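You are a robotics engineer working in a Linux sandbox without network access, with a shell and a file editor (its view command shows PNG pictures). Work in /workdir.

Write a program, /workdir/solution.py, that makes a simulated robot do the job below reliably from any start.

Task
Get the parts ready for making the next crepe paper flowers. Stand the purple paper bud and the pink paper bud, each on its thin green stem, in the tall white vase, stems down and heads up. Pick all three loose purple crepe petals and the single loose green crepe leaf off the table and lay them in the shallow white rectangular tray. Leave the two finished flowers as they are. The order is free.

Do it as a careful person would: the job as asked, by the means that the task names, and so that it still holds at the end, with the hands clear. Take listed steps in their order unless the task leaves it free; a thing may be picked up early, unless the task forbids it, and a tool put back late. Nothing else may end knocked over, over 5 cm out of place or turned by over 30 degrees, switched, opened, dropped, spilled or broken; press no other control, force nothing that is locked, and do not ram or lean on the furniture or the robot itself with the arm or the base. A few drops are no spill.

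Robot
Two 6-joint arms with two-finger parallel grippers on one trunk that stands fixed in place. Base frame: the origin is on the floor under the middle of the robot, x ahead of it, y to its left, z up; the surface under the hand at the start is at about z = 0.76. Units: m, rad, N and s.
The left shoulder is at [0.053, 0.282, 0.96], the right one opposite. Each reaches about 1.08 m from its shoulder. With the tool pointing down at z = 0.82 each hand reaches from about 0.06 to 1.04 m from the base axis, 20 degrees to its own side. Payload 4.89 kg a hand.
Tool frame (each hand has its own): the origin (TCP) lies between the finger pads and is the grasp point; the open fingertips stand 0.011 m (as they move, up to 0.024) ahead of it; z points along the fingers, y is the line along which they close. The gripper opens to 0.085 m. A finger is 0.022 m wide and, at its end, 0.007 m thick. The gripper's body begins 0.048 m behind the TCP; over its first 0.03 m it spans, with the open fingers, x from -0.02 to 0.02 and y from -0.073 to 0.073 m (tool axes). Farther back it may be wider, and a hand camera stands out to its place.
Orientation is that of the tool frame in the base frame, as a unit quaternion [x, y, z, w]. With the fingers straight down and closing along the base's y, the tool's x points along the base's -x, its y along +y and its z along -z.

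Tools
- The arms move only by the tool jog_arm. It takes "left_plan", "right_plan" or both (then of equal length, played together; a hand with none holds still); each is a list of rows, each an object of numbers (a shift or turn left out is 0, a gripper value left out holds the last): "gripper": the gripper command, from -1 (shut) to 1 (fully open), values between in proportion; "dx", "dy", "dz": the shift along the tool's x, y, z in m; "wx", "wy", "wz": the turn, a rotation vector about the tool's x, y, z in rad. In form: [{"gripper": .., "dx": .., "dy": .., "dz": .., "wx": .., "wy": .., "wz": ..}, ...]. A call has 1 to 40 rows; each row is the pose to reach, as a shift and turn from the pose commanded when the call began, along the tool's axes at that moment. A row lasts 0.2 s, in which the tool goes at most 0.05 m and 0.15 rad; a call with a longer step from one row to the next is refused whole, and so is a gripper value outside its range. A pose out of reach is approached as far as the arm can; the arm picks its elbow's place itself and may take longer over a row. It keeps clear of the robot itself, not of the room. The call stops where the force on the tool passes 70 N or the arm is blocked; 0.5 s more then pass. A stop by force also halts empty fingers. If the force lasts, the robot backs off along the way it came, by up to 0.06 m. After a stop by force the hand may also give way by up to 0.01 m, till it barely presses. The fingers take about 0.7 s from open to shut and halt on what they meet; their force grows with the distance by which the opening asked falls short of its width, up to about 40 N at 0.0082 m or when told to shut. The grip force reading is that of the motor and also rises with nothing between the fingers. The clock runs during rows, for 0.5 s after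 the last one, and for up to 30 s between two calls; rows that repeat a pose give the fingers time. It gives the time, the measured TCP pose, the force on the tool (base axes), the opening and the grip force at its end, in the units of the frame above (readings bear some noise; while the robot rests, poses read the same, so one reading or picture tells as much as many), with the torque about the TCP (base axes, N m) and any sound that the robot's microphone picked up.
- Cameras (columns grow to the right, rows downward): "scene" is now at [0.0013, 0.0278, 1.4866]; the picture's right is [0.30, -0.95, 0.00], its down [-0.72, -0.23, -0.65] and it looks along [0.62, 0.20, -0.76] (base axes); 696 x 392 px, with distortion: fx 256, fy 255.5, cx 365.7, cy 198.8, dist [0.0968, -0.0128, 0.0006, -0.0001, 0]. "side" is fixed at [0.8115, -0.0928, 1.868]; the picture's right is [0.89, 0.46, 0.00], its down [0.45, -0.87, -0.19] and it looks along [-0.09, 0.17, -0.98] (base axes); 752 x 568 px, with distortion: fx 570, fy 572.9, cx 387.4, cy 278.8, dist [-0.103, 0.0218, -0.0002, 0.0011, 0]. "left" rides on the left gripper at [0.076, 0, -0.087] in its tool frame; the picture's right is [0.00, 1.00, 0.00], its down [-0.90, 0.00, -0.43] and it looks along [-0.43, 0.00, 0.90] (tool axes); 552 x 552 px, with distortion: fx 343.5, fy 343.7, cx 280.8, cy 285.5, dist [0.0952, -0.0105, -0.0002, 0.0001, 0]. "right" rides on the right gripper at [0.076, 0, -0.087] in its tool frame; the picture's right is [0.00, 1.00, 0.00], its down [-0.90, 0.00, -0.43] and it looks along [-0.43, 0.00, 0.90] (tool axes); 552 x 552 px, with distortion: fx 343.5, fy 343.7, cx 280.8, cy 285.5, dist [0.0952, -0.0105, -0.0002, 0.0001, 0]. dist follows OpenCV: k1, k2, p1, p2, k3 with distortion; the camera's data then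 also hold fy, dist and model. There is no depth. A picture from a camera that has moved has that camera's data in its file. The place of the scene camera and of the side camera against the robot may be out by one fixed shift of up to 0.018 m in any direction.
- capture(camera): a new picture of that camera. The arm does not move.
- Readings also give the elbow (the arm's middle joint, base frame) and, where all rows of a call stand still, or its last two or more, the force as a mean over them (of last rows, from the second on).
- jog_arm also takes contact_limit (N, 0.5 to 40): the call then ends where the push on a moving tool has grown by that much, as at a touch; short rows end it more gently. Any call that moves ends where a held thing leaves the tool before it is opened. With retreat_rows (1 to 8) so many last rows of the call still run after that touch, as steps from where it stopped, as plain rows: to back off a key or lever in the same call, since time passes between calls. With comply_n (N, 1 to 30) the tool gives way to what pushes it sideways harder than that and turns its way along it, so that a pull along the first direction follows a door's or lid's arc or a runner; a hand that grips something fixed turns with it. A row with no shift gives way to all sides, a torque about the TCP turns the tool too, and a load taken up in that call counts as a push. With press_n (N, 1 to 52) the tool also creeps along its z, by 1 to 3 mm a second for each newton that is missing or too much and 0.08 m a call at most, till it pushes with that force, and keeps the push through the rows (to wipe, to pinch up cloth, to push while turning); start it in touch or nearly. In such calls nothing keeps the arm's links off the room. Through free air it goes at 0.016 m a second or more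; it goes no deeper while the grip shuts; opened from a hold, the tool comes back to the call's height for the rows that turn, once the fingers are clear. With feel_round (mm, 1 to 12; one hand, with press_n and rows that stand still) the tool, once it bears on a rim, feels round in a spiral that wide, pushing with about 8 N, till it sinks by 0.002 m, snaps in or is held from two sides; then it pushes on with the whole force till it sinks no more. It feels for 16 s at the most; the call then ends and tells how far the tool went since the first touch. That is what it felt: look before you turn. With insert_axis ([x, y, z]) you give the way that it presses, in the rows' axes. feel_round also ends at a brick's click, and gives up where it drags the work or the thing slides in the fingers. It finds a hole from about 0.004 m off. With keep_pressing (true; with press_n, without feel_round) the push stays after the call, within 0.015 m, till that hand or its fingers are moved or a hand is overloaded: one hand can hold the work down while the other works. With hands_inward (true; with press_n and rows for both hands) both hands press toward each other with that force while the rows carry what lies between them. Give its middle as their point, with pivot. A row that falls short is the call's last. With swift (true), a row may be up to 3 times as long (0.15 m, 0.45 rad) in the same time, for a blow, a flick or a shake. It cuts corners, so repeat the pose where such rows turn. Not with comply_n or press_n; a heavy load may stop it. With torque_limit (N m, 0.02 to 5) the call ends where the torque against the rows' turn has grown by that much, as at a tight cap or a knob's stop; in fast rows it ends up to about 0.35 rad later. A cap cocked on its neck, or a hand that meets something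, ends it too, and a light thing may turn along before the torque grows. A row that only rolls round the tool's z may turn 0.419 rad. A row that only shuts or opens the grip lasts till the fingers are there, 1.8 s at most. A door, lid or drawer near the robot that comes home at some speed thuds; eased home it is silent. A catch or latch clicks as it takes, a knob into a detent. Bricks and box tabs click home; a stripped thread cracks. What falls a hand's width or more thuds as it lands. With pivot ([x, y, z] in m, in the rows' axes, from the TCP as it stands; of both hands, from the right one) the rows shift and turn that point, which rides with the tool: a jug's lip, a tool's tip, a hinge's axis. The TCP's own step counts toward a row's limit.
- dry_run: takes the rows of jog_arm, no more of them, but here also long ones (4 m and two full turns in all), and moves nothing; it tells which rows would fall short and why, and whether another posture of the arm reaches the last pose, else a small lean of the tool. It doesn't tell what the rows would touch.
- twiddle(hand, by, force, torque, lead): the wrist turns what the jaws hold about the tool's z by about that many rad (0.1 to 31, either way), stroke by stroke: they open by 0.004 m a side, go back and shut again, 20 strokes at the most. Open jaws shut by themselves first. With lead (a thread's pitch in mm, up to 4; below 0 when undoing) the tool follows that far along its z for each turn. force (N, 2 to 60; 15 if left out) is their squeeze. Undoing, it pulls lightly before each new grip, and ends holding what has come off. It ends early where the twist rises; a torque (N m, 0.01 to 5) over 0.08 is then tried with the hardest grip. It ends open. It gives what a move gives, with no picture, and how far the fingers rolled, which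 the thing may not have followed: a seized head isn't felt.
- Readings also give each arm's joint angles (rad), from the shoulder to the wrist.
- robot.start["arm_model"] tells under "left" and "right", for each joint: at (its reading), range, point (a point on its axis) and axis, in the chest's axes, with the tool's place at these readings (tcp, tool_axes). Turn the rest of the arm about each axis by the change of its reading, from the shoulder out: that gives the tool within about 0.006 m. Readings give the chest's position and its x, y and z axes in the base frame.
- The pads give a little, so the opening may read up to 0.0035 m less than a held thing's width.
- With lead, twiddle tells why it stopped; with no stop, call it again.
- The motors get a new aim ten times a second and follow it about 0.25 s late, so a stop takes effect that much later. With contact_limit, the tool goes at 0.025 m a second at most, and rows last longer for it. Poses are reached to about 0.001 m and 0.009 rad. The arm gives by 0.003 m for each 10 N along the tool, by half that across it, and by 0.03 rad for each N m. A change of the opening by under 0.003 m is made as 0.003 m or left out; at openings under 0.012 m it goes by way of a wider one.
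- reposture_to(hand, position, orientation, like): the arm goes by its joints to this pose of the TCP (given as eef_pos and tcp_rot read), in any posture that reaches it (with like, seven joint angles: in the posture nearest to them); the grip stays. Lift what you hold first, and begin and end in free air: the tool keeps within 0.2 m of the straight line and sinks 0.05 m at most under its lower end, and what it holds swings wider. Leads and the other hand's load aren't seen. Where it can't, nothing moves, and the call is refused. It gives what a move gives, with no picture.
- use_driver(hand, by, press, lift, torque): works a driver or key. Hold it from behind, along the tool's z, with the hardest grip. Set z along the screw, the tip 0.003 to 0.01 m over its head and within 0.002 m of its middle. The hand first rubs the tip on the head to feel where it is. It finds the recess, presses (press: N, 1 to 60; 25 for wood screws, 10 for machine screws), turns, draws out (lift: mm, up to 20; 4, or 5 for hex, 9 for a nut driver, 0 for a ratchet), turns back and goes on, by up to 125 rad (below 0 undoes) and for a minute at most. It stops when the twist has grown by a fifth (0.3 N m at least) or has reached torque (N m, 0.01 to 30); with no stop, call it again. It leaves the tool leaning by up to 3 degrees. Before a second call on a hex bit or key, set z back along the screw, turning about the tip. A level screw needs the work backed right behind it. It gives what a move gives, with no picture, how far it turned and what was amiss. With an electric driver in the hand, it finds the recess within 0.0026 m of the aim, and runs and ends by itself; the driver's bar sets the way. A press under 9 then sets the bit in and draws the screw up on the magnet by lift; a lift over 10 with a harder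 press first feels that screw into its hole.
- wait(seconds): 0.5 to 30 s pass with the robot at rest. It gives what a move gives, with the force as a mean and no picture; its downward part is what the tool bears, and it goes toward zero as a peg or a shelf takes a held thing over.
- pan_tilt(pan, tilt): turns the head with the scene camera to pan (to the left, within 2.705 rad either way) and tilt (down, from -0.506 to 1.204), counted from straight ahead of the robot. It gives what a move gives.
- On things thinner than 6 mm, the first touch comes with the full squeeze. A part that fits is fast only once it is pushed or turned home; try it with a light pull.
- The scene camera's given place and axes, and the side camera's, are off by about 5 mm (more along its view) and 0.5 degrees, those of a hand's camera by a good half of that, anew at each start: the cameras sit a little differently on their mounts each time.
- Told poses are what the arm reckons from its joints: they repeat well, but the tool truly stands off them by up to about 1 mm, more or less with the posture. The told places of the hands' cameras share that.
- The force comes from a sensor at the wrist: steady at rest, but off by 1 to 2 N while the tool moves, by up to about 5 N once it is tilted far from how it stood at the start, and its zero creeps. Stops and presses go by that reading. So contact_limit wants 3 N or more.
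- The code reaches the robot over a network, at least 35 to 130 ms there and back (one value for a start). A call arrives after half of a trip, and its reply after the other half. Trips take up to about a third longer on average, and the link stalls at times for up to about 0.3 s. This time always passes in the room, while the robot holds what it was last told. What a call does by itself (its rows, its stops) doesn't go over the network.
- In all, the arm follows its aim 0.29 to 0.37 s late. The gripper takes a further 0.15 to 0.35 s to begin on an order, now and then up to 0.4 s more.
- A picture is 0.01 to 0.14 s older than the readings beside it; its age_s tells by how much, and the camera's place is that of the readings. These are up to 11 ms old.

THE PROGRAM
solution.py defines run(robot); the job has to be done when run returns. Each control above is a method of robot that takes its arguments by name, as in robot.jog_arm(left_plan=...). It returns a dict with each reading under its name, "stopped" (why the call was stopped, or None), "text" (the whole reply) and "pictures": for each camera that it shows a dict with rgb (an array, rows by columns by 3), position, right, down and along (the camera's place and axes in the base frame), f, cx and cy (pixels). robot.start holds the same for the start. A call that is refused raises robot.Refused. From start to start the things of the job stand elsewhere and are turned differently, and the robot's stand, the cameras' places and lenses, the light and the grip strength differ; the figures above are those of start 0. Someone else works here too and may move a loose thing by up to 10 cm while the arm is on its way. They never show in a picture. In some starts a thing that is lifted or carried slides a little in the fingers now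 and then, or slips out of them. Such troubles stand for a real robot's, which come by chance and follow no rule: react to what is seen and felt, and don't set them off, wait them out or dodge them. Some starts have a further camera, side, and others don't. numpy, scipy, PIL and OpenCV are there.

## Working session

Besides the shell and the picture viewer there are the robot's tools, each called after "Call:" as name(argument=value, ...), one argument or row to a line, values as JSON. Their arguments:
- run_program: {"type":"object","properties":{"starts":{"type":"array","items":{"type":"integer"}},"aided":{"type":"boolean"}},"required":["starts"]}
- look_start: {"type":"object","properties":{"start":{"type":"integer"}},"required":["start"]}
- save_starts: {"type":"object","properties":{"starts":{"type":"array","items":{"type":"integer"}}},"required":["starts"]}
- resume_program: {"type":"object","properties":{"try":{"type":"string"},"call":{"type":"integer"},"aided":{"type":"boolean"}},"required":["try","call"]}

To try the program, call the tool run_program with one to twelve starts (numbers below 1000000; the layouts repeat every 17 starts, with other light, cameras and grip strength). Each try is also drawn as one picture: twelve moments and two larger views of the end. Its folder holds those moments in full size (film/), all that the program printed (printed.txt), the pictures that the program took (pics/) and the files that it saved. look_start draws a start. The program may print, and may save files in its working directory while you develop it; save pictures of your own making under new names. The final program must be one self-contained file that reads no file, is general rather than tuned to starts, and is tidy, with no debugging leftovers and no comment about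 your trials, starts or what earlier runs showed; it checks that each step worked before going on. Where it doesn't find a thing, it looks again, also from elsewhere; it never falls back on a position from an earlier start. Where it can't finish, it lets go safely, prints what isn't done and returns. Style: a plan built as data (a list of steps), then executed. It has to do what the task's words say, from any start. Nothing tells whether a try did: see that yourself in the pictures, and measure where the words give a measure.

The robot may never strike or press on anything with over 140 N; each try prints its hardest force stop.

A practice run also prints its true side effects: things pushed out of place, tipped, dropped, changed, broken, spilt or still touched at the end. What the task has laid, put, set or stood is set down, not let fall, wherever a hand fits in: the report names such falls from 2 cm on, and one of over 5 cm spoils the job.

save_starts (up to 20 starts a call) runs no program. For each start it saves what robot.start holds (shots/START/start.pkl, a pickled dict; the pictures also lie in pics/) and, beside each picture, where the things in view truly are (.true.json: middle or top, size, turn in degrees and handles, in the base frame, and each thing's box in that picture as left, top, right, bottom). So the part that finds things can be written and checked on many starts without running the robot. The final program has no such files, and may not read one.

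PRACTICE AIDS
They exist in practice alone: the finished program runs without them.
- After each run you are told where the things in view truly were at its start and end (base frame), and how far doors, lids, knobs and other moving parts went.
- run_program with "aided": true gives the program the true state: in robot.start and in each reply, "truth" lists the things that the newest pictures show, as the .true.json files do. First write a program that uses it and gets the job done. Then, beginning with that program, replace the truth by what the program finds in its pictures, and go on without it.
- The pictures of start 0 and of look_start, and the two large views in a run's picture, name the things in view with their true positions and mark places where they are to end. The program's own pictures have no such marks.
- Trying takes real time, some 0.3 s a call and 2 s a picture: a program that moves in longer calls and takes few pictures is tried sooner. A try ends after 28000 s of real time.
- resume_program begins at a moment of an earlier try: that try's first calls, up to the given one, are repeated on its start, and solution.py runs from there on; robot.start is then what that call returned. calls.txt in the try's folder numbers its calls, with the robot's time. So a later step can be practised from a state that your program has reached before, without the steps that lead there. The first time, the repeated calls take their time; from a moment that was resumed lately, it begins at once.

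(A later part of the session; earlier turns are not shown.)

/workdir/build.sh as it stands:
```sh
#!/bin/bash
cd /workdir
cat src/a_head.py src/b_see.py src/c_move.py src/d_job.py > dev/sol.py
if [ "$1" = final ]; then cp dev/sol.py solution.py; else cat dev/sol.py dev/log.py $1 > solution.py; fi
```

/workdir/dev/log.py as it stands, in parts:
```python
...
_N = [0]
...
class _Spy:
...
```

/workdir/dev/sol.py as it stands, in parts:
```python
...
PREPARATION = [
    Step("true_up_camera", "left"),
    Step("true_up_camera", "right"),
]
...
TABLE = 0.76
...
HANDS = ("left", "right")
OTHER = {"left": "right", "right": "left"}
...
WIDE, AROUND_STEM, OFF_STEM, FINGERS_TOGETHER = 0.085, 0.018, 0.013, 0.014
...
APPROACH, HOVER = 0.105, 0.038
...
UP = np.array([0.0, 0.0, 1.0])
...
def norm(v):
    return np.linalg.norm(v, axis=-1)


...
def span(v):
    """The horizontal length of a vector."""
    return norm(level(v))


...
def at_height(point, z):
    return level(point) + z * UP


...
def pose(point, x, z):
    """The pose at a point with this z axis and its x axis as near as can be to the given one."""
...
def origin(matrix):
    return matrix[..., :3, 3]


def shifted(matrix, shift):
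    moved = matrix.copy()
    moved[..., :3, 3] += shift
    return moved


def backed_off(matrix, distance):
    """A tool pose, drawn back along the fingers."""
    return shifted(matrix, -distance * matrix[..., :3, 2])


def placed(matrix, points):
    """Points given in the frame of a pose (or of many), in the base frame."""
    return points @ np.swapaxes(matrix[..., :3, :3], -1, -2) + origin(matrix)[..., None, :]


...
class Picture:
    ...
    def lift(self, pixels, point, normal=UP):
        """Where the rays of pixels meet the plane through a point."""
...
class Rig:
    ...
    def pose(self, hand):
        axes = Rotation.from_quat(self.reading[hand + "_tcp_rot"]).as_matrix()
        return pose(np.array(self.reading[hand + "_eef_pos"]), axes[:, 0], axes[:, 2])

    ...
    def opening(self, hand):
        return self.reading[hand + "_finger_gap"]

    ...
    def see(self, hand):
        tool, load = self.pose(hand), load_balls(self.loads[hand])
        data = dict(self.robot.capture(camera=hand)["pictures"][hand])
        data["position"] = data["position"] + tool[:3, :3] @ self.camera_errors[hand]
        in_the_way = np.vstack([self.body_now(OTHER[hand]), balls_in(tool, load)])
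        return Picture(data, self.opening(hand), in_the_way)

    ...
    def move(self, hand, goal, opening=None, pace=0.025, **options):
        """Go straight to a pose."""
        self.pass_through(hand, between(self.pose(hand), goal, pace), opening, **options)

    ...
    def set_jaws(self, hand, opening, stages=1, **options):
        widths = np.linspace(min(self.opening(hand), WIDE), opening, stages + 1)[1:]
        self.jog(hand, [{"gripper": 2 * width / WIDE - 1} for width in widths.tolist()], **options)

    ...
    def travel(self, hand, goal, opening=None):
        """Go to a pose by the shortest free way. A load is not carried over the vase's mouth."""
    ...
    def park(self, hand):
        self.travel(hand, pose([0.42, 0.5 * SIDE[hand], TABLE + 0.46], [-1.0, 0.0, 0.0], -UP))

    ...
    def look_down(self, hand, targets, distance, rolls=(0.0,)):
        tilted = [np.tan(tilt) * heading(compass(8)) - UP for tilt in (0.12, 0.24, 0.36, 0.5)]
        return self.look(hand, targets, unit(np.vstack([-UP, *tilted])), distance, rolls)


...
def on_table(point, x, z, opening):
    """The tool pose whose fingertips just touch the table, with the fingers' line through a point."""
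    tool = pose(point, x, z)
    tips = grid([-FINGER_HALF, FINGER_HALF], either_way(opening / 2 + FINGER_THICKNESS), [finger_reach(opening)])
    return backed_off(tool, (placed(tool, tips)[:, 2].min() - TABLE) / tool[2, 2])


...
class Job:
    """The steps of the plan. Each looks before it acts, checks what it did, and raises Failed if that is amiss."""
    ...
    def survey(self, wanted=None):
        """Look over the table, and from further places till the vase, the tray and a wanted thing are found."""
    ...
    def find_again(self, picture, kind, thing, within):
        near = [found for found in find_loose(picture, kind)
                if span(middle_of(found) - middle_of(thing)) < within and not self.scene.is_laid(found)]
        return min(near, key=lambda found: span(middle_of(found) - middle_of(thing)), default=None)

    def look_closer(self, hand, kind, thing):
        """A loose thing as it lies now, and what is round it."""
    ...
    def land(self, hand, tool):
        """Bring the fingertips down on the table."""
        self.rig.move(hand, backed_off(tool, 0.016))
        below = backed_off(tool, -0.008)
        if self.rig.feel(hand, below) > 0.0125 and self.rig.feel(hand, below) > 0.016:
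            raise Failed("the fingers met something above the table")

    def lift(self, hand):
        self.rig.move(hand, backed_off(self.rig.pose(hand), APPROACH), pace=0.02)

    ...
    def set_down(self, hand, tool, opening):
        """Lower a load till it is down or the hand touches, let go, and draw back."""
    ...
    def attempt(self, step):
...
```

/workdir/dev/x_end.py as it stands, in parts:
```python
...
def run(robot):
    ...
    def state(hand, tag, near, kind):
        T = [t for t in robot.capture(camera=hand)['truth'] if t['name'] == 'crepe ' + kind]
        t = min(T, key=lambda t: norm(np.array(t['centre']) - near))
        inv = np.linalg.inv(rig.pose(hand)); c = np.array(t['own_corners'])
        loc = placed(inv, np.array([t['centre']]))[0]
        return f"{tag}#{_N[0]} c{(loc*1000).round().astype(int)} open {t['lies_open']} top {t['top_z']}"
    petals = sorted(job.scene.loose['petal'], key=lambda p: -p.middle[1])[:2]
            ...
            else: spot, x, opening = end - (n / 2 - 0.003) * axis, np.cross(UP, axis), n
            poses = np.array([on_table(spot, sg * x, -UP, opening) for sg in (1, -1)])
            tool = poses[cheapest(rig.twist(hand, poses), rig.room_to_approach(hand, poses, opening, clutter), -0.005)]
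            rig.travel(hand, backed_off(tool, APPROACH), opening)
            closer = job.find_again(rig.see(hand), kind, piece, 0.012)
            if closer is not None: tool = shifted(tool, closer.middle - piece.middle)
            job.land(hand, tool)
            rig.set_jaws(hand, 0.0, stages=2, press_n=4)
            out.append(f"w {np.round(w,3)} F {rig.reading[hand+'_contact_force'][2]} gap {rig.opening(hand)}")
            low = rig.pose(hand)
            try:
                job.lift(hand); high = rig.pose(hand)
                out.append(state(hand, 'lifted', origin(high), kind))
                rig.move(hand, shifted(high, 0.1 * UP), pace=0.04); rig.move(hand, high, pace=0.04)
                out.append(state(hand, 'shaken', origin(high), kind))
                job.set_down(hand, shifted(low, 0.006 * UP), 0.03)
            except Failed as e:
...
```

Call:
run_program(
  starts=[0,2,5,7,11,12,4,6],
  aided=true,
)

```text
start 0: the program ran to its end; ended at 109 s after 67 calls; force stops 0; side effects: none; picture: runs/015_start0/film.png
truly, at the start (base frame, m): paper bud middle [0.934, 0.126, 0.767], turned -88.0 degrees; tall vase middle [0.99, -0.079, 0.855], turned -103.0 degrees; paper bud middle [0.975, 0.131, 0.767], turned -91.0 degrees; crepe petal middle [0.887, -0.214, 0.761], its own corners [[0.874, -0.189, 0.762], [0.868, -0.229, 0.762], [0.903, -0.233, 0.762], [0.905, -0.192, 0.762]], 100% lying open; petal tray middle [0.484, 0.07, 0.771], turned -147.0 degrees; crepe petal middle [0.717, 0.032, 0.761], its own corners [[0.691, 0.021, 0.762], [0.731, 0.011, 0.762], [0.737, 0.047, 0.762], [0.696, 0.052, 0.761]], 100% lying open; crepe petal middle [0.813, 0.156, 0.761], its own corners [[0.791, 0.138, 0.762], [0.831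, 0.14, 0.762], [0.828, 0.175, 0.762], [0.788, 0.17, 0.761]], 100% lying open; crepe leaf middle [0.65, -0.25, 0.762], its own corners [[0.607, -0.264, 0.76], [0.681, -0.263, 0.76], [0.68, -0.236, 0.766], [0.607, -0.24, 0.766]], 100% lying open
truly, at the end (base frame, m): paper bud middle [0.934, 0.126, 0.767], turned -88.0 degrees; tall vase middle [0.99, -0.079, 0.855], turned -103.0 degrees; paper bud middle [0.975, 0.131, 0.767], turned -91.0 degrees; crepe petal middle [0.887, -0.214, 0.761], its own corners [[0.874, -0.189, 0.762], [0.868, -0.229, 0.762], [0.903, -0.233, 0.762], [0.905, -0.192, 0.762]], 100% lying open; petal tray middle [0.484, 0.07, 0.771], turned -147.0 degrees; crepe petal middle [0.711, 0.026, 0.772], its own corners [[0.689, 0.013, 0.763], [0.73, 0.018, 0.766], [0.729, 0.036, 0.766], [0.688, 0.037, 0.763]], 76% lying open; crepe petal middle [0.81, 0.149, 0.772], its own corners [[0.79, 0.131, 0.766], [0.828, 0.145, 0.763], [0.824, 0.161, 0.763], [0.784, 0.154, 0.766]], 70% lying open; crepe leaf middle [0.651, -0.255, 0.764], its own corners [[0.609, -0.27, 0.76], [0.683, -0.267, 0.765], [0.681, -0.244, 0.771], [0.608, -0.245, 0.766]], 100% lying open; magenta paper flower middle [1.056, -0.324, 0.793], turned -90.0 degrees; glue gun middle [0.863, -0.488, 0.821], turned -90.0 degrees; pink paper flower middle [1.075, -0.261, 0.792], turned -90.0 degrees; glue gun trigger middle [0.88, -0.488, 0.795], turned to -0.0 degrees (shut 0.0, open 18.0)
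truly, parts that move: glue gun switch turns from -12 (shut) to 12 (open) degrees: -12 at the start, -12 to -12 on the way, -12 at the end; glue gun trigger turns from 0 (shut) to 18 (open) degrees: -0 at the start, -0 to -0 on the way, -0 at the end; wire stand turns from 0 (shut) to 95 (open) degrees: 0.1 at the start, 0.1 to 0.1 on the way, 0.1 at the end; pliers handle turns from 0 (shut) to 24 (open) degrees: 12 at the start, 12 to 12 on the way, 12 at the end
petal a3tip | w [0.007 0.014] F 4.7 gap 0.0015 | lifted#18 c[37 -2  8] open 0.47 top 0.901 | shaken#21 c[37 -1  8] open 0.47 top 0.901 | laid#28 c[ 21  -8 196] open 0.7 top 0.78
petal a0tip | w [0.013 0.007] F 3.4 gap 0.0015 | lifted#37 c[37 -4  5] open 0.51 top 0.908 | shaken#40 c[38 -4  6] open 0.49 top 0.908 | laid#47 c[ 25  -8 196] open 0.76 top 0.785
leaf a10tip | w [0.006 0.01 ] F 2.9 gap 0.0013 | lifted#57 c[63 22 14] open 0.96 top 0.889 | shaken#60 c[63 23 14] open 0.98 top 0.888 | laid#67 c[ 25  -1 205] open 1.0 top 0.771

start 2: the program ran to its end; ended at 108 s after 74 calls; force stops 0; side effects: none; picture: runs/015_start2/film.png
truly, at the start (base frame, m): paper bud middle [0.884, 0.026, 0.767], turned -88.0 degrees; tall vase middle [0.735, -0.237, 0.855], turned -89.0 degrees; paper bud middle [0.925, 0.031, 0.767], turned -91.0 degrees; crepe petal middle [0.837, -0.314, 0.761], its own corners [[0.824, -0.289, 0.762], [0.818, -0.329, 0.762], [0.853, -0.333, 0.762], [0.855, -0.292, 0.762]], 100% lying open; petal tray middle [0.475, -0.082, 0.771], turned -18.0 degrees; crepe petal middle [0.667, -0.068, 0.761], its own corners [[0.641, -0.079, 0.762], [0.681, -0.089, 0.762], [0.687, -0.053, 0.762], [0.646, -0.048, 0.761]], 100% lying open; crepe petal middle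 [0.763, 0.056, 0.761], its own corners [[0.741, 0.038, 0.762], [0.781, 0.04, 0.762], [0.778, 0.075, 0.762], [0.738, 0.07, 0.761]], 100% lying open; crepe leaf middle [0.6, -0.35, 0.762], its own corners [[0.557, -0.364, 0.76], [0.631, -0.363, 0.76], [0.63, -0.336, 0.766], [0.557, -0.34, 0.766]], 100% lying open
truly, at the end (base frame, m): paper bud middle [0.884, 0.026, 0.767], turned -88.0 degrees; tall vase middle [0.735, -0.237, 0.855], turned -89.0 degrees; paper bud middle [0.925, 0.031, 0.767], turned -91.0 degrees; crepe petal middle [0.837, -0.314, 0.761], its own corners [[0.824, -0.289, 0.762], [0.818, -0.329, 0.762], [0.853, -0.333, 0.762], [0.855, -0.292, 0.762]], 100% lying open; petal tray middle [0.475, -0.082, 0.771], turned -18.0 degrees; crepe petal middle [0.662, -0.071, 0.772], its own corners [[0.639, -0.081, 0.763], [0.68, -0.079, 0.766], [0.68, -0.064, 0.767], [0.64, -0.059, 0.763]], 70% lying open; crepe petal middle [0.76, 0.055, 0.773], its own corners [[0.74, 0.039, 0.766], [0.779, 0.052, 0.764], [0.775, 0.066, 0.764], [0.735, 0.059, 0.766]], 66% lying open; crepe leaf middle [0.601, -0.353, 0.767], its own corners [[0.561, -0.369, 0.76], [0.632, -0.357, 0.771], [0.631, -0.341, 0.774], [0.558, -0.346, 0.768]], 92% lying open; glue gun switch middle [0.773, -0.572, 0.797], turned to -12.0 degrees (shut -12.0, open 12.0); magenta paper flower middle [1.006, -0.424, 0.793], turned -90.0 degrees; glue gun middle [0.813, -0.588, 0.821], turned -90.0 degrees; pink paper flower middle [1.025, -0.361, 0.792], turned -90.0 degrees; glue gun trigger middle [0.83, -0.588, 0.795], turned to -0.0 degrees (shut 0.0, open 18.0); wire stand middle [0.883, -0.588, 0.766], turned to 0.1 degrees (shut 0.0, open 95.0)
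truly, parts that move: glue gun switch turns from -12 (shut) to 12 (open) degrees: -12 at the start, -12 to -12 on the way, -12 at the end; glue gun trigger turns from 0 (shut) to 18 (open) degrees: -0 at the start, -0 to -0 on the way, -0 at the end; wire stand turns from 0 (shut) to 95 (open) degrees: 0.1 at the start, 0.1 to 0.1 on the way, 0.1 at the end; pliers handle turns from 0 (shut) to 24 (open) degrees: 12 at the start, 12 to 12 on the way, 12 at the end
petal a9tip | w [0.007 0.015] F 3.1 gap 0.0021 | lifted#18 c[34 -1  6] open 0.38 top 0.909 | shaken#21 c[35 -1  7] open 0.39 top 0.909 | laid#28 c[ 31  -3 196] open 0.66 top 0.781
petal a0tip | w [0.013 0.007] F 5.3 gap 0.0021 | lifted#39 c[36 -2  6] open 0.42 top 0.908 | shaken#42 c[36 -2  6] open 0.4 top 0.909 | laid#51 c[ 32  -1 198] open 0.7 top 0.787
leaf a20tip | w [0.006 0.011] F 4.4 gap 0.0018 | lifted#62 c[55 -4 16] open 0.84 top 0.886 | shaken#65 c[55 -4 16] open 0.84 top 0.886 | laid#74 c[ 23  -3 202] open 0.92 top 0.78

start 5: the program ran to its end; ended at 113 s after 77 calls; force stops 0; side effects: none; picture: runs/015_start5/film.png
truly, at the start (base frame, m): paper bud middle [0.834, 0.176, 0.767], turned -88.0 degrees; tall vase middle [0.657, -0.103, 0.855], turned -37.0 degrees; paper bud middle [0.875, 0.181, 0.767], turned -91.0 degrees; crepe petal middle [0.787, -0.164, 0.761], its own corners [[0.774, -0.139, 0.762], [0.768, -0.179, 0.762], [0.803, -0.183, 0.762], [0.805, -0.142, 0.762]], 100% lying open; petal tray middle [0.417, 0.156, 0.771], turned -35.0 degrees; crepe petal middle [0.617, 0.082, 0.761], its own corners [[0.591, 0.07, 0.762], [0.631, 0.061, 0.762], [0.637, 0.097, 0.762], [0.596, 0.102, 0.761]], 100% lying open; crepe petal middle [0.713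, 0.206, 0.761], its own corners [[0.691, 0.188, 0.762], [0.732, 0.189, 0.762], [0.728, 0.225, 0.762], [0.688, 0.22, 0.761]], 100% lying open; crepe leaf middle [0.55, -0.2, 0.762], its own corners [[0.507, -0.214, 0.76], [0.581, -0.214, 0.76], [0.58, -0.186, 0.766], [0.507, -0.19, 0.766]], 100% lying open
truly, at the end (base frame, m): paper bud middle [0.834, 0.176, 0.767], turned -88.0 degrees; tall vase middle [0.657, -0.103, 0.855], turned -37.0 degrees; paper bud middle [0.875, 0.181, 0.767], turned -91.0 degrees; crepe petal middle [0.787, -0.164, 0.761], its own corners [[0.774, -0.139, 0.762], [0.768, -0.179, 0.762], [0.803, -0.183, 0.762], [0.805, -0.142, 0.762]], 100% lying open; petal tray middle [0.417, 0.156, 0.771], turned -35.0 degrees; crepe petal middle [0.609, 0.072, 0.773], its own corners [[0.587, 0.06, 0.763], [0.627, 0.067, 0.766], [0.626, 0.081, 0.767], [0.586, 0.081, 0.763]], 65% lying open; crepe petal middle [0.71, 0.208, 0.77], its own corners [[0.685, 0.198, 0.765], [0.726, 0.195, 0.763], [0.728, 0.216, 0.763], [0.688, 0.223, 0.765]], 82% lying open; crepe leaf middle [0.551, -0.189, 0.765], its own corners [[0.508, -0.195, 0.76], [0.58, -0.205, 0.766], [0.581, -0.191, 0.774], [0.511, -0.173, 0.77]], 84% lying open; glue gun switch middle [0.723, -0.422, 0.797], turned to -12.0 degrees (shut -12.0, open 12.0); magenta paper flower middle [0.956, -0.274, 0.793], turned -90.0 degrees; pink paper flower middle [0.975, -0.211, 0.792], turned -90.0 degrees; glue gun middle [0.763, -0.438, 0.821], turned -90.0 degrees; glue gun trigger middle [0.78, -0.438, 0.795], turned to -0.0 degrees (shut 0.0, open 18.0); wire stand middle [0.833, -0.438, 0.766], turned to 0.1 degrees (shut 0.0, open 95.0)
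truly, parts that move: glue gun switch turns from -12 (shut) to 12 (open) degrees: -12 at the start, -12 to -12 on the way, -12 at the end; glue gun trigger turns from 0 (shut) to 18 (open) degrees: -0 at the start, -0 to -0 on the way, -0 at the end; top right bits cabinet drawer slides from 0 (shut) to 94 (open) mm: 0 at the start, 0 to 0 on the way, 0 at the end; wire stand turns from 0 (shut) to 95 (open) degrees: 0.1 at the start, 0.1 to 0.1 on the way, 0.1 at the end; pliers handle turns from 0 (shut) to 24 (open) degrees: 12 at the start, 12 to 12 on the way, 12 at the end
petal a0tip | w [0.007 0.014] F 4.8 gap 0.0019 | lifted#19 c[40  3  6] open 0.55 top 0.907 | shaken#22 c[39  3  7] open 0.55 top 0.906 | laid#29 c[ 29   6 199] open 0.82 top 0.778
petal a3tip | w [0.012 0.007] F 5.1 gap 0.0015 | lifted#40 c[36 -2  6] open 0.4 top 0.909 | shaken#43 c[37 -2  5] open 0.4 top 0.909 | laid#52 c[ 28  -9 197] open 0.65 top 0.787
leaf a20tip | w [0.006 0.011] F 3.1 gap 0.0019 | lifted#65 c[56 14 15] open 0.71 top 0.89 | shaken#68 c[56 13 16] open 0.73 top 0.89 | laid#77 c[ 20  11 203] open 0.84 top 0.776

start 7: the program ran to its end; ended at 107 s after 74 calls; force stops 0; side effects: none; picture: runs/015_start7/film.png
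truly, at the start (base frame, m): paper bud middle [0.934, 0.126, 0.767], turned -88.0 degrees; tall vase middle [0.791, -0.155, 0.855], turned 172.0 degrees; paper bud middle [0.975, 0.131, 0.767], turned -91.0 degrees; crepe petal middle [0.887, -0.214, 0.761], its own corners [[0.874, -0.189, 0.762], [0.868, -0.229, 0.762], [0.903, -0.233, 0.762], [0.905, -0.192, 0.762]], 100% lying open; petal tray middle [0.558, 0.065, 0.771], turned 111.0 degrees; crepe petal middle [0.717, 0.032, 0.761], its own corners [[0.691, 0.021, 0.762], [0.731, 0.011, 0.762], [0.737, 0.047, 0.762], [0.696, 0.052, 0.761]], 100% lying open; crepe petal middle [0.813, 0.156, 0.761], its own corners [[0.791, 0.138, 0.762], [0.831, 0.14, 0.762], [0.828, 0.175, 0.762], [0.788, 0.17, 0.761]], 100% lying open; crepe leaf middle [0.65, -0.25, 0.762], its own corners [[0.607, -0.264, 0.76], [0.681, -0.263, 0.76], [0.68, -0.236, 0.766], [0.607, -0.24, 0.766]], 100% lying open
truly, at the end (base frame, m): paper bud middle [0.934, 0.126, 0.767], turned -88.0 degrees; tall vase middle [0.791, -0.155, 0.855], turned 172.0 degrees; paper bud middle [0.975, 0.131, 0.767], turned -91.0 degrees; crepe petal middle [0.887, -0.214, 0.761], its own corners [[0.874, -0.189, 0.762], [0.868, -0.229, 0.762], [0.903, -0.233, 0.762], [0.905, -0.192, 0.762]], 100% lying open; petal tray middle [0.558, 0.065, 0.771], turned 111.0 degrees; crepe petal middle [0.715, 0.036, 0.773], its own corners [[0.69, 0.032, 0.766], [0.73, 0.025, 0.764], [0.734, 0.038, 0.764], [0.695, 0.052, 0.766]], 64% lying open; crepe petal middle [0.811, 0.157, 0.773], its own corners [[0.789, 0.146, 0.766], [0.829, 0.154, 0.764], [0.828, 0.164, 0.764], [0.787, 0.164, 0.767]], 60% lying open; crepe leaf middle [0.651, -0.245, 0.763], its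 own corners [[0.608, -0.255, 0.761], [0.681, -0.259, 0.765], [0.682, -0.237, 0.773], [0.609, -0.231, 0.766]], 100% lying open; glue gun switch middle [0.823, -0.472, 0.797], turned to -12.0 degrees (shut -12.0, open 12.0); magenta paper flower middle [1.056, -0.324, 0.793], turned -90.0 degrees; pink paper flower middle [1.075, -0.261, 0.792], turned -90.0 degrees; glue gun middle [0.863, -0.488, 0.821], turned -90.0 degrees; glue gun trigger middle [0.88, -0.488, 0.795], turned to -0.0 degrees (shut 0.0, open 18.0); wire stand middle [0.933, -0.488, 0.766], turned to 0.1 degrees (shut 0.0, open 95.0)
truly, parts that move: glue gun switch turns from -12 (shut) to 12 (open) degrees: -12 at the start, -12 to -12 on the way, -12 at the end; glue gun trigger turns from 0 (shut) to 18 (open) degrees: -0 at the start, -0 to -0 on the way, -0 at the end; wire stand turns from 0 (shut) to 95 (open) degrees: 0.1 at the start, 0.1 to 0.1 on the way, 0.1 at the end
petal a9tip | w [0.007 0.013] F 3.1 gap 0.0016 | lifted#18 c[32 -1  8] open 0.38 top 0.901 | shaken#21 c[31 -1  9] open 0.39 top 0.902 | laid#28 c[ 27  -1 196] open 0.6 top 0.782
petal a3tip | w [0.013 0.007] F 3.3 gap 0.002 | lifted#38 c[35 -2  6] open 0.39 top 0.909 | shaken#41 c[36  0  7] open 0.37 top 0.909 | laid#50 c[ 29   1 196] open 0.64 top 0.781
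leaf a10tip | w [0.005 0.011] F 3.7 gap 0.0016 | lifted#62 c[70 13 11] open 0.58 top 0.896 | shaken#65 c[70 13 10] open 0.57 top 0.897 | laid#74 c[ 26   9 206] open 1.0 top 0.773

start 11: the program ran to its end; ended at 107 s after 74 calls; force stops 0; side effects: none; picture: runs/015_start11/film.png
truly, at the start (base frame, m): paper bud middle [0.884, 0.026, 0.767], turned -88.0 degrees; tall vase middle [0.698, -0.195, 0.855], turned -32.0 degrees; paper bud middle [0.925, 0.031, 0.767], turned -91.0 degrees; crepe petal middle [0.837, -0.314, 0.761], its own corners [[0.824, -0.289, 0.762], [0.818, -0.329, 0.762], [0.853, -0.333, 0.762], [0.855, -0.292, 0.762]], 100% lying open; petal tray middle [0.502, 0.059, 0.771], turned 3.0 degrees; crepe petal middle [0.667, -0.068, 0.761], its own corners [[0.641, -0.079, 0.762], [0.681, -0.089, 0.762], [0.687, -0.053, 0.762], [0.646, -0.048, 0.761]], 100% lying open; crepe petal middle [0.763, 0.056, 0.761], its own corners [[0.741, 0.038, 0.762], [0.781, 0.04, 0.762], [0.778, 0.075, 0.762], [0.738, 0.07, 0.761]], 100% lying open; crepe leaf middle [0.6, -0.35, 0.762], its own corners [[0.557, -0.364, 0.76], [0.631, -0.363, 0.76], [0.63, -0.336, 0.766], [0.557, -0.34, 0.766]], 100% lying open
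truly, at the end (base frame, m): paper bud middle [0.884, 0.026, 0.767], turned -88.0 degrees; tall vase middle [0.698, -0.195, 0.855], turned -32.0 degrees; paper bud middle [0.925, 0.031, 0.767], turned -91.0 degrees; crepe petal middle [0.837, -0.314, 0.761], its own corners [[0.824, -0.289, 0.762], [0.818, -0.329, 0.762], [0.853, -0.333, 0.762], [0.855, -0.292, 0.762]], 100% lying open; petal tray middle [0.502, 0.059, 0.771], turned 3.0 degrees; crepe petal middle [0.664, -0.064, 0.773], its own corners [[0.639, -0.072, 0.766], [0.68, -0.074, 0.764], [0.682, -0.06, 0.764], [0.642, -0.051, 0.766]], 66% lying open; crepe petal middle [0.76, 0.055, 0.769], its own corners [[0.74, 0.038, 0.764], [0.779, 0.047, 0.763], [0.775, 0.07, 0.763], [0.735, 0.065, 0.765]], 86% lying open; crepe leaf middle [0.598, -0.341, 0.766], its own corners [[0.556, -0.354, 0.76], [0.629, -0.351, 0.768], [0.627, -0.335, 0.774], [0.555, -0.33, 0.768]], 97% lying open; glue gun switch middle [0.773, -0.572, 0.797], turned to -12.0 degrees (shut -12.0, open 12.0); magenta paper flower middle [1.006, -0.424, 0.793], turned -90.0 degrees; pink paper flower middle [1.025, -0.361, 0.792], turned -90.0 degrees; glue gun middle [0.813, -0.588, 0.821], turned -90.0 degrees; glue gun trigger middle [0.83, -0.588, 0.795], turned to -0.0 degrees (shut 0.0, open 18.0); wire stand middle [0.883, -0.588, 0.766], turned to 0.1 degrees (shut 0.0, open 95.0)
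truly, parts that move: glue gun switch turns from -12 (shut) to 12 (open) degrees: -12 at the start, -12 to -12 on the way, -12 at the end; glue gun trigger turns from 0 (shut) to 18 (open) degrees: -0 at the start, -0 to -0 on the way, -0 at the end; wire stand turns from 0 (shut) to 95 (open) degrees: 0.1 at the start, 0.1 to 0.1 on the way, 0.1 at the end
petal a0tip | w [0.007 0.013] F 3.3 gap 0.0013 | lifted#18 c[42  0  7] open 0.62 top 0.904 | shaken#21 c[42  0  7] open 0.6 top 0.904 | laid#28 c[ 31   1 200] open 0.86 top 0.777
petal a6tip | w [0.013 0.007] F 3.7 gap 0.002 | lifted#39 c[32 -2  6] open 0.4 top 0.908 | shaken#42 c[32 -2  7] open 0.4 top 0.908 | laid#51 c[ 27  -2 196] open 0.66 top 0.781
leaf a14tip | w [0.006 0.011] F 4.3 gap 0.0016 | lifted#62 c[64 -4 18] open 0.75 top 0.882 | shaken#65 c[64 -4 19] open 0.76 top 0.882 | laid#74 c[ 27   3 202] open 0.97 top 0.775

start 12: the program ran to its end; ended at 104 s after 75 calls; force stops 0; side effects: none; picture: runs/015_start12/film.png
truly, at the start (base frame, m): paper bud middle [0.884, 0.076, 0.767], turned -88.0 degrees; tall vase middle [0.68, -0.151, 0.855], turned 149.0 degrees; paper bud middle [0.925, 0.081, 0.767], turned -91.0 degrees; crepe petal middle [0.837, -0.264, 0.761], its own corners [[0.824, -0.239, 0.762], [0.818, -0.279, 0.762], [0.853, -0.283, 0.762], [0.855, -0.242, 0.762]], 100% lying open; petal tray middle [0.427, 0.141, 0.771], turned 22.0 degrees; crepe petal middle [0.667, -0.018, 0.761], its own corners [[0.641, -0.03, 0.762], [0.681, -0.039, 0.762], [0.687, -0.003, 0.762], [0.646, 0.002, 0.761]], 100% lying open; crepe petal middle [0.763, 0.106, 0.761], its own corners [[0.741, 0.088, 0.762], [0.781, 0.089, 0.762], [0.778, 0.125, 0.762], [0.738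, 0.12, 0.761]], 100% lying open; crepe leaf middle [0.6, -0.3, 0.762], its own corners [[0.557, -0.314, 0.76], [0.631, -0.314, 0.76], [0.63, -0.286, 0.766], [0.556, -0.29, 0.766]], 100% lying open
truly, at the end (base frame, m): paper bud middle [0.884, 0.076, 0.767], turned -88.0 degrees; tall vase middle [0.68, -0.151, 0.855], turned 149.0 degrees; paper bud middle [0.925, 0.081, 0.767], turned -91.0 degrees; crepe petal middle [0.837, -0.264, 0.761], its own corners [[0.824, -0.239, 0.762], [0.818, -0.279, 0.762], [0.853, -0.283, 0.762], [0.855, -0.242, 0.762]], 100% lying open; petal tray middle [0.427, 0.141, 0.771], turned 22.0 degrees; crepe petal middle [0.662, -0.023, 0.771], its own corners [[0.64, -0.037, 0.762], [0.681, -0.031, 0.765], [0.679, -0.011, 0.766], [0.639, -0.011, 0.762]], 81% lying open; crepe petal middle [0.762, 0.107, 0.773], its own corners [[0.739, 0.096, 0.766], [0.779, 0.102, 0.764], [0.778, 0.113, 0.764], [0.738, 0.115, 0.766]], 60% lying open; crepe leaf middle [0.609, -0.318, 0.765], its own corners [[0.602, -0.361, 0.76], [0.632, -0.294, 0.766], [0.62, -0.291, 0.774], [0.582, -0.352, 0.769]], 91% lying open; magenta paper flower middle [1.006, -0.374, 0.793], turned -90.0 degrees; glue gun middle [0.813, -0.538, 0.821], turned -90.0 degrees; pink paper flower middle [1.025, -0.311, 0.792], turned -90.0 degrees; glue gun trigger middle [0.83, -0.538, 0.795], turned to -0.0 degrees (shut 0.0, open 18.0); wire stand middle [0.883, -0.538, 0.766], turned to 0.1 degrees (shut 0.0, open 95.0)
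truly, parts that move: glue gun trigger turns from 0 (shut) to 18 (open) degrees: -0 at the start, -0 to -0 on the way, -0 at the end; glue gun switch turns from -12 (shut) to 12 (open) degrees: -12 at the start, -12 to -12 on the way, -12 at the end; wire stand turns from 0 (shut) to 95 (open) degrees: 0.1 at the start, 0.1 to 0.1 on the way, 0.1 at the end; pliers handle turns from 0 (shut) to 24 (open) degrees: 12 at the start, 12 to 12 on the way, 12 at the end
petal a9tip | w [0.007 0.012] F 4.6 gap 0.0015 | lifted#18 c[31 -2  6] open 0.34 top 0.906 | shaken#21 c[31 -3  7] open 0.34 top 0.906 | laid#28 c[ 30   1 196] open 0.6 top 0.782
petal a0tip | w [0.013 0.007] F 5.0 gap 0.0011 | lifted#40 c[36 -4  5] open 0.51 top 0.908 | shaken#43 c[36 -4  5] open 0.5 top 0.908 | laid#52 c[ 32  -3 200] open 0.81 top 0.784
leaf a20tip | w [0.005 0.011] F 5.6 gap 0.0019 | lifted#63 c[53 18 12] open 0.79 top 0.892 | shaken#66 c[52 18 12] open 0.79 top 0.892 | laid#75 c[ 21 -18 202] open 0.91 top 0.776

start 4: the program ran to its end; ended at 108 s after 77 calls; force stops 0; side effects: none; picture: runs/015_start4/film.png
truly, at the start (base frame, m): paper bud middle [0.834, 0.126, 0.767], turned -88.0 degrees; tall vase middle [0.676, -0.106, 0.855], turned -166.0 degrees; paper bud middle [0.875, 0.131, 0.767], turned -91.0 degrees; crepe petal middle [0.787, -0.214, 0.761], its own corners [[0.774, -0.189, 0.762], [0.768, -0.229, 0.762], [0.803, -0.233, 0.762], [0.805, -0.192, 0.762]], 100% lying open; petal tray middle [0.467, 0.1, 0.771], turned -82.0 degrees; crepe petal middle [0.617, 0.032, 0.761], its own corners [[0.591, 0.021, 0.762], [0.631, 0.011, 0.762], [0.637, 0.047, 0.762], [0.596, 0.052, 0.761]], 100% lying open; crepe petal middle [0.713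, 0.156, 0.761], its own corners [[0.691, 0.138, 0.762], [0.731, 0.14, 0.762], [0.728, 0.175, 0.762], [0.688, 0.17, 0.761]], 100% lying open; crepe leaf middle [0.55, -0.25, 0.762], its own corners [[0.507, -0.264, 0.76], [0.581, -0.263, 0.76], [0.58, -0.236, 0.766], [0.507, -0.24, 0.766]], 100% lying open
truly, at the end (base frame, m): paper bud middle [0.834, 0.126, 0.767], turned -88.0 degrees; tall vase middle [0.676, -0.106, 0.855], turned -166.0 degrees; paper bud middle [0.875, 0.131, 0.767], turned -91.0 degrees; crepe petal middle [0.787, -0.214, 0.761], its own corners [[0.774, -0.189, 0.762], [0.768, -0.229, 0.762], [0.803, -0.233, 0.762], [0.805, -0.192, 0.762]], 100% lying open; petal tray middle [0.467, 0.1, 0.771], turned -82.0 degrees; crepe petal middle [0.615, 0.025, 0.765], its own corners [[0.591, 0.011, 0.762], [0.632, 0.009, 0.762], [0.633, 0.04, 0.762], [0.593, 0.042, 0.762]], 100% lying open; crepe petal middle [0.712, 0.147, 0.771], its own corners [[0.693, 0.129, 0.765], [0.731, 0.144, 0.764], [0.726, 0.161, 0.763], [0.686, 0.152, 0.766]], 76% lying open; crepe leaf middle [0.55, -0.256, 0.765], its own corners [[0.51, -0.274, 0.76], [0.583, -0.262, 0.767], [0.579, -0.239, 0.77], [0.506, -0.25, 0.766]], 100% lying open; magenta paper flower middle [0.956, -0.324, 0.793], turned -90.0 degrees; pink paper flower middle [0.975, -0.261, 0.792], turned -90.0 degrees; glue gun middle [0.763, -0.488, 0.821], turned -90.0 degrees; glue gun trigger middle [0.78, -0.488, 0.795], turned to -0.0 degrees (shut 0.0, open 18.0)
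truly, parts that move: top right bits cabinet drawer slides from 0 (shut) to 94 (open) mm: 0 at the start, 0 to 0 on the way, 0 at the end; glue gun switch turns from -12 (shut) to 12 (open) degrees: -12 at the start, -12 to -12 on the way, -12 at the end; glue gun trigger turns from 0 (shut) to 18 (open) degrees: -0 at the start, -0 to -0 on the way, -0 at the end; wire stand turns from 0 (shut) to 95 (open) degrees: 0.1 at the start, 0.1 to 0.1 on the way, 0.1 at the end; pliers handle turns from 0 (shut) to 24 (open) degrees: 12 at the start, 12 to 12 on the way, 12 at the end
petal a9tip | w [0.007 0.013] F 5.2 gap 0.0016 | lifted#19 c[38 -2  8] open 0.53 top 0.901 | shaken#22 c[37 -1  9] open 0.53 top 0.901 | laid#29 c[ 30  -7 198] open 0.76 top 0.779
petal a0tip | w [0.013 0.007] F 3.6 gap 0.0013 | lifted#40 c[45 -6  7] open 0.77 top 0.901 | shaken#43 c[45 -6  8] open 0.76 top 0.902 | laid#52 c[ 28  -6 205] open 1.0 top 0.771
leaf a10tip | w [0.005 0.011] F 5.5 gap 0.0016 | lifted#65 c[ 63 -17  15] open 0.93 top 0.887 | shaken#68 c[ 63 -17  16] open 0.93 top 0.887 | laid#77 c[ 25  -9 204] open 1.0 top 0.776

start 6: the program ran to its end; ended at 78 s after 53 calls; force stops 0; side effects: none; picture: runs/015_start6/film.png
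truly, at the start (base frame, m): paper bud middle [0.934, 0.126, 0.767], turned -88.0 degrees; tall vase middle [0.768, -0.057, 0.855], turned 60.0 degrees; paper bud middle [0.975, 0.131, 0.767], turned -91.0 degrees; crepe petal middle [0.887, -0.214, 0.761], its own corners [[0.874, -0.189, 0.762], [0.868, -0.229, 0.762], [0.903, -0.233, 0.762], [0.905, -0.192, 0.762]], 100% lying open; petal tray middle [0.541, -0.017, 0.771], turned -16.0 degrees; crepe petal middle [0.717, 0.032, 0.761], its own corners [[0.691, 0.021, 0.762], [0.731, 0.011, 0.762], [0.737, 0.047, 0.762], [0.696, 0.052, 0.761]], 100% lying open; crepe petal middle [0.813, 0.156, 0.761], its own corners [[0.791, 0.138, 0.762], [0.831, 0.14, 0.762], [0.828, 0.175, 0.762], [0.788, 0.17, 0.761]], 100% lying open; crepe leaf middle [0.65, -0.25, 0.762], its own corners [[0.607, -0.264, 0.76], [0.681, -0.263, 0.76], [0.68, -0.236, 0.766], [0.607, -0.24, 0.766]], 100% lying open
truly, at the end (base frame, m): paper bud middle [0.934, 0.126, 0.767], turned -88.0 degrees; tall vase middle [0.768, -0.057, 0.855], turned 60.0 degrees; paper bud middle [0.975, 0.131, 0.767], turned -91.0 degrees; crepe petal middle [0.887, -0.214, 0.761], its own corners [[0.874, -0.189, 0.762], [0.868, -0.229, 0.762], [0.903, -0.233, 0.762], [0.905, -0.192, 0.762]], 100% lying open; petal tray middle [0.541, -0.017, 0.771], turned -16.0 degrees; crepe petal middle [0.717, 0.032, 0.761], its own corners [[0.691, 0.021, 0.762], [0.731, 0.011, 0.762], [0.737, 0.047, 0.762], [0.696, 0.052, 0.761]], 100% lying open; crepe petal middle [0.809, 0.164, 0.774], its own corners [[0.786, 0.158, 0.763], [0.827, 0.158, 0.767], [0.827, 0.167, 0.767], [0.787, 0.175, 0.763]], 56% lying open; crepe leaf middle [0.651, -0.246, 0.763],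 its own corners [[0.607, -0.256, 0.761], [0.681, -0.26, 0.766], [0.682, -0.237, 0.77], [0.609, -0.232, 0.767]], 100% lying open; magenta paper flower middle [1.056, -0.324, 0.793], turned -90.0 degrees; pink paper flower middle [1.075, -0.261, 0.792], turned -90.0 degrees; glue gun middle [0.863, -0.488, 0.821], turned -90.0 degrees
truly, parts that move: glue gun switch turns from -12 (shut) to 12 (open) degrees: -12 at the start, -12 to -12 on the way, -12 at the end; glue gun trigger turns from 0 (shut) to 18 (open) degrees: -0 at the start, -0 to -0 on the way, -0 at the end; wire stand turns from 0 (shut) to 95 (open) degrees: 0.1 at the start, 0.1 to 0.1 on the way, 0.1 at the end; pliers handle turns from 0 (shut) to 24 (open) degrees: 12 at the start, 12 to 12 on the way, 12 at the end
petal a9tip | w [0.007 0.013] F 4.9 gap 0.0015 | lifted#18 c[29 -1  8] open 0.33 top 0.903 | shaken#21 c[28 -1  8] open 0.33 top 0.904 | laid#28 c[ 31   4 195] open 0.56 top 0.789
petal a6tip | IndexError('index 2 is out of bounds for axis 0 with size 1')
leaf a6tip | w [0.006 0.01 ] F 3.0 gap 0.0012 | lifted#41 c[71 -5  8] open 0.49 top 0.902 | shaken#44 c[71 -5  8] open 0.48 top 0.902 | laid#53 c[ 22   4 205] open 1.0 top 0.772
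```

```bash
cd /workdir && cat > dev/x_tip.py <<'E'


# ---- experiment: tip pinches
def run(robot):
    import random
    robot = _Spy(robot)
    job = Job(robot); rig = job.rig
    for step in PREPARATION: job.attempt(step)
    job.survey()
    def truth(hand, near, kind):
        T = [t for t in robot.capture(camera=hand)['truth'] if t['name'] == 'crepe ' + kind]
        return min(T, key=lambda t: norm(np.array(t['centre']) - near))
    def state(hand, tag, near, kind):
        t = truth(hand, near, kind)
        loc = placed(np.linalg.inv(rig.pose(hand)), np.array([t['centre']]))[0]
        return f"{tag}#{_N[0]} c{(loc*1000).round().astype(int)} o{t['lies_open']}", loc, t
    petals = sorted(job.scene.loose['petal'], key=lambda p: -p.middle[1])[:2]
    series = [[(-6, 0), (-3, 0), (-3, 0)], [(-4, 0), (-4, 0), (-2, 0)], [(6, 9), (6, 7), (6, 5)], [(2, 6), (2, 6), (2, 4)]]
    random.shuffle(series)
    for kind, piece, modes in zip(['petal', 'petal', 'leaf'], petals + job.scene.loose['leaf'][:1], series[:2] + [[(2, 0), (6, 0)]]):
        hand = min(HANDS, key=lambda hand: span(piece.middle - rig.arms[hand].base))
        rig.park(OTHER[hand])
        axis = None
        for n, gap in modes:
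            out = [f'{kind} {n},{gap}']
            try:
                piece, clutter = job.look_closer(hand, kind, piece)
                def tip_of(piece, axis):
                    al = (piece.outline - piece.middle) @ axis
                    return at_height(piece.outline[al > al.max() - 0.002].mean(axis=0), TABLE) + 0.001 * axis
                al = (piece.outline - piece.middle) @ piece.axis; ac = (piece.outline - piece.middle) @ np.cross(UP, piece.axis)
                w = [np.ptp(ac[s * al > piece.length / 2 - 0.004]) for s in (1, -1)]
                axis = piece.axis * ((1 if w[0] < w[1] else -1) if axis is None else np.sign(axis @ piece.axis))
                tool = on_table(tip_of(piece, axis) - n / 1000 * axis, -axis, -UP, 0.036)
                rig.travel(hand, backed_off(tool, APPROACH), WIDE)
                closer = job.find_again(rig.see(hand), kind, piece, 0.012)
                if closer is not None:
                    out.append(f'd{((tip_of(closer, axis) - tip_of(piece, axis)) @ axis * 1000):.1f}')
                    tool = shifted(tool, tip_of(closer, axis) - tip_of(piece, axis))
                rig.set_jaws(hand, 0.036)
                job.land(hand, tool)
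                out.append(state(hand, 'down', origin(tool), kind)[0])
                rig.set_jaws(hand, gap / 1000, stages=2, press_n=4)
                out.append(f"gap {rig.opening(hand)}")
                low = rig.pose(hand)
                try:
                    job.lift(hand); high = rig.pose(hand)
                    rig.move(hand, shifted(high, 0.1 * UP), pace=0.04); rig.move(hand, high, pace=0.04)
                    s, loc, t = state(hand, 'HELD', origin(high), kind)
                    out.append(s if loc[2] < 0.08 else 'lost')
                    if loc[2] < 0.08: job.set_down(hand, shifted(low, 0.006 * UP), 0.02)
                except Failed as e:
                    out.append(str(e)[:60]); job.lift(hand)
                rig.look_down(hand, piece.middle[None], 0.3)
                out.append('laid o%s' % truth(hand, origin(low), kind)['lies_open'])
            except (Failed, TypeError, IndexError, ValueError) as e: out.append(repr(e))
            print(' | '.join(out))
E
./build.sh dev/x_tip.py
```

```text
(no output)
```

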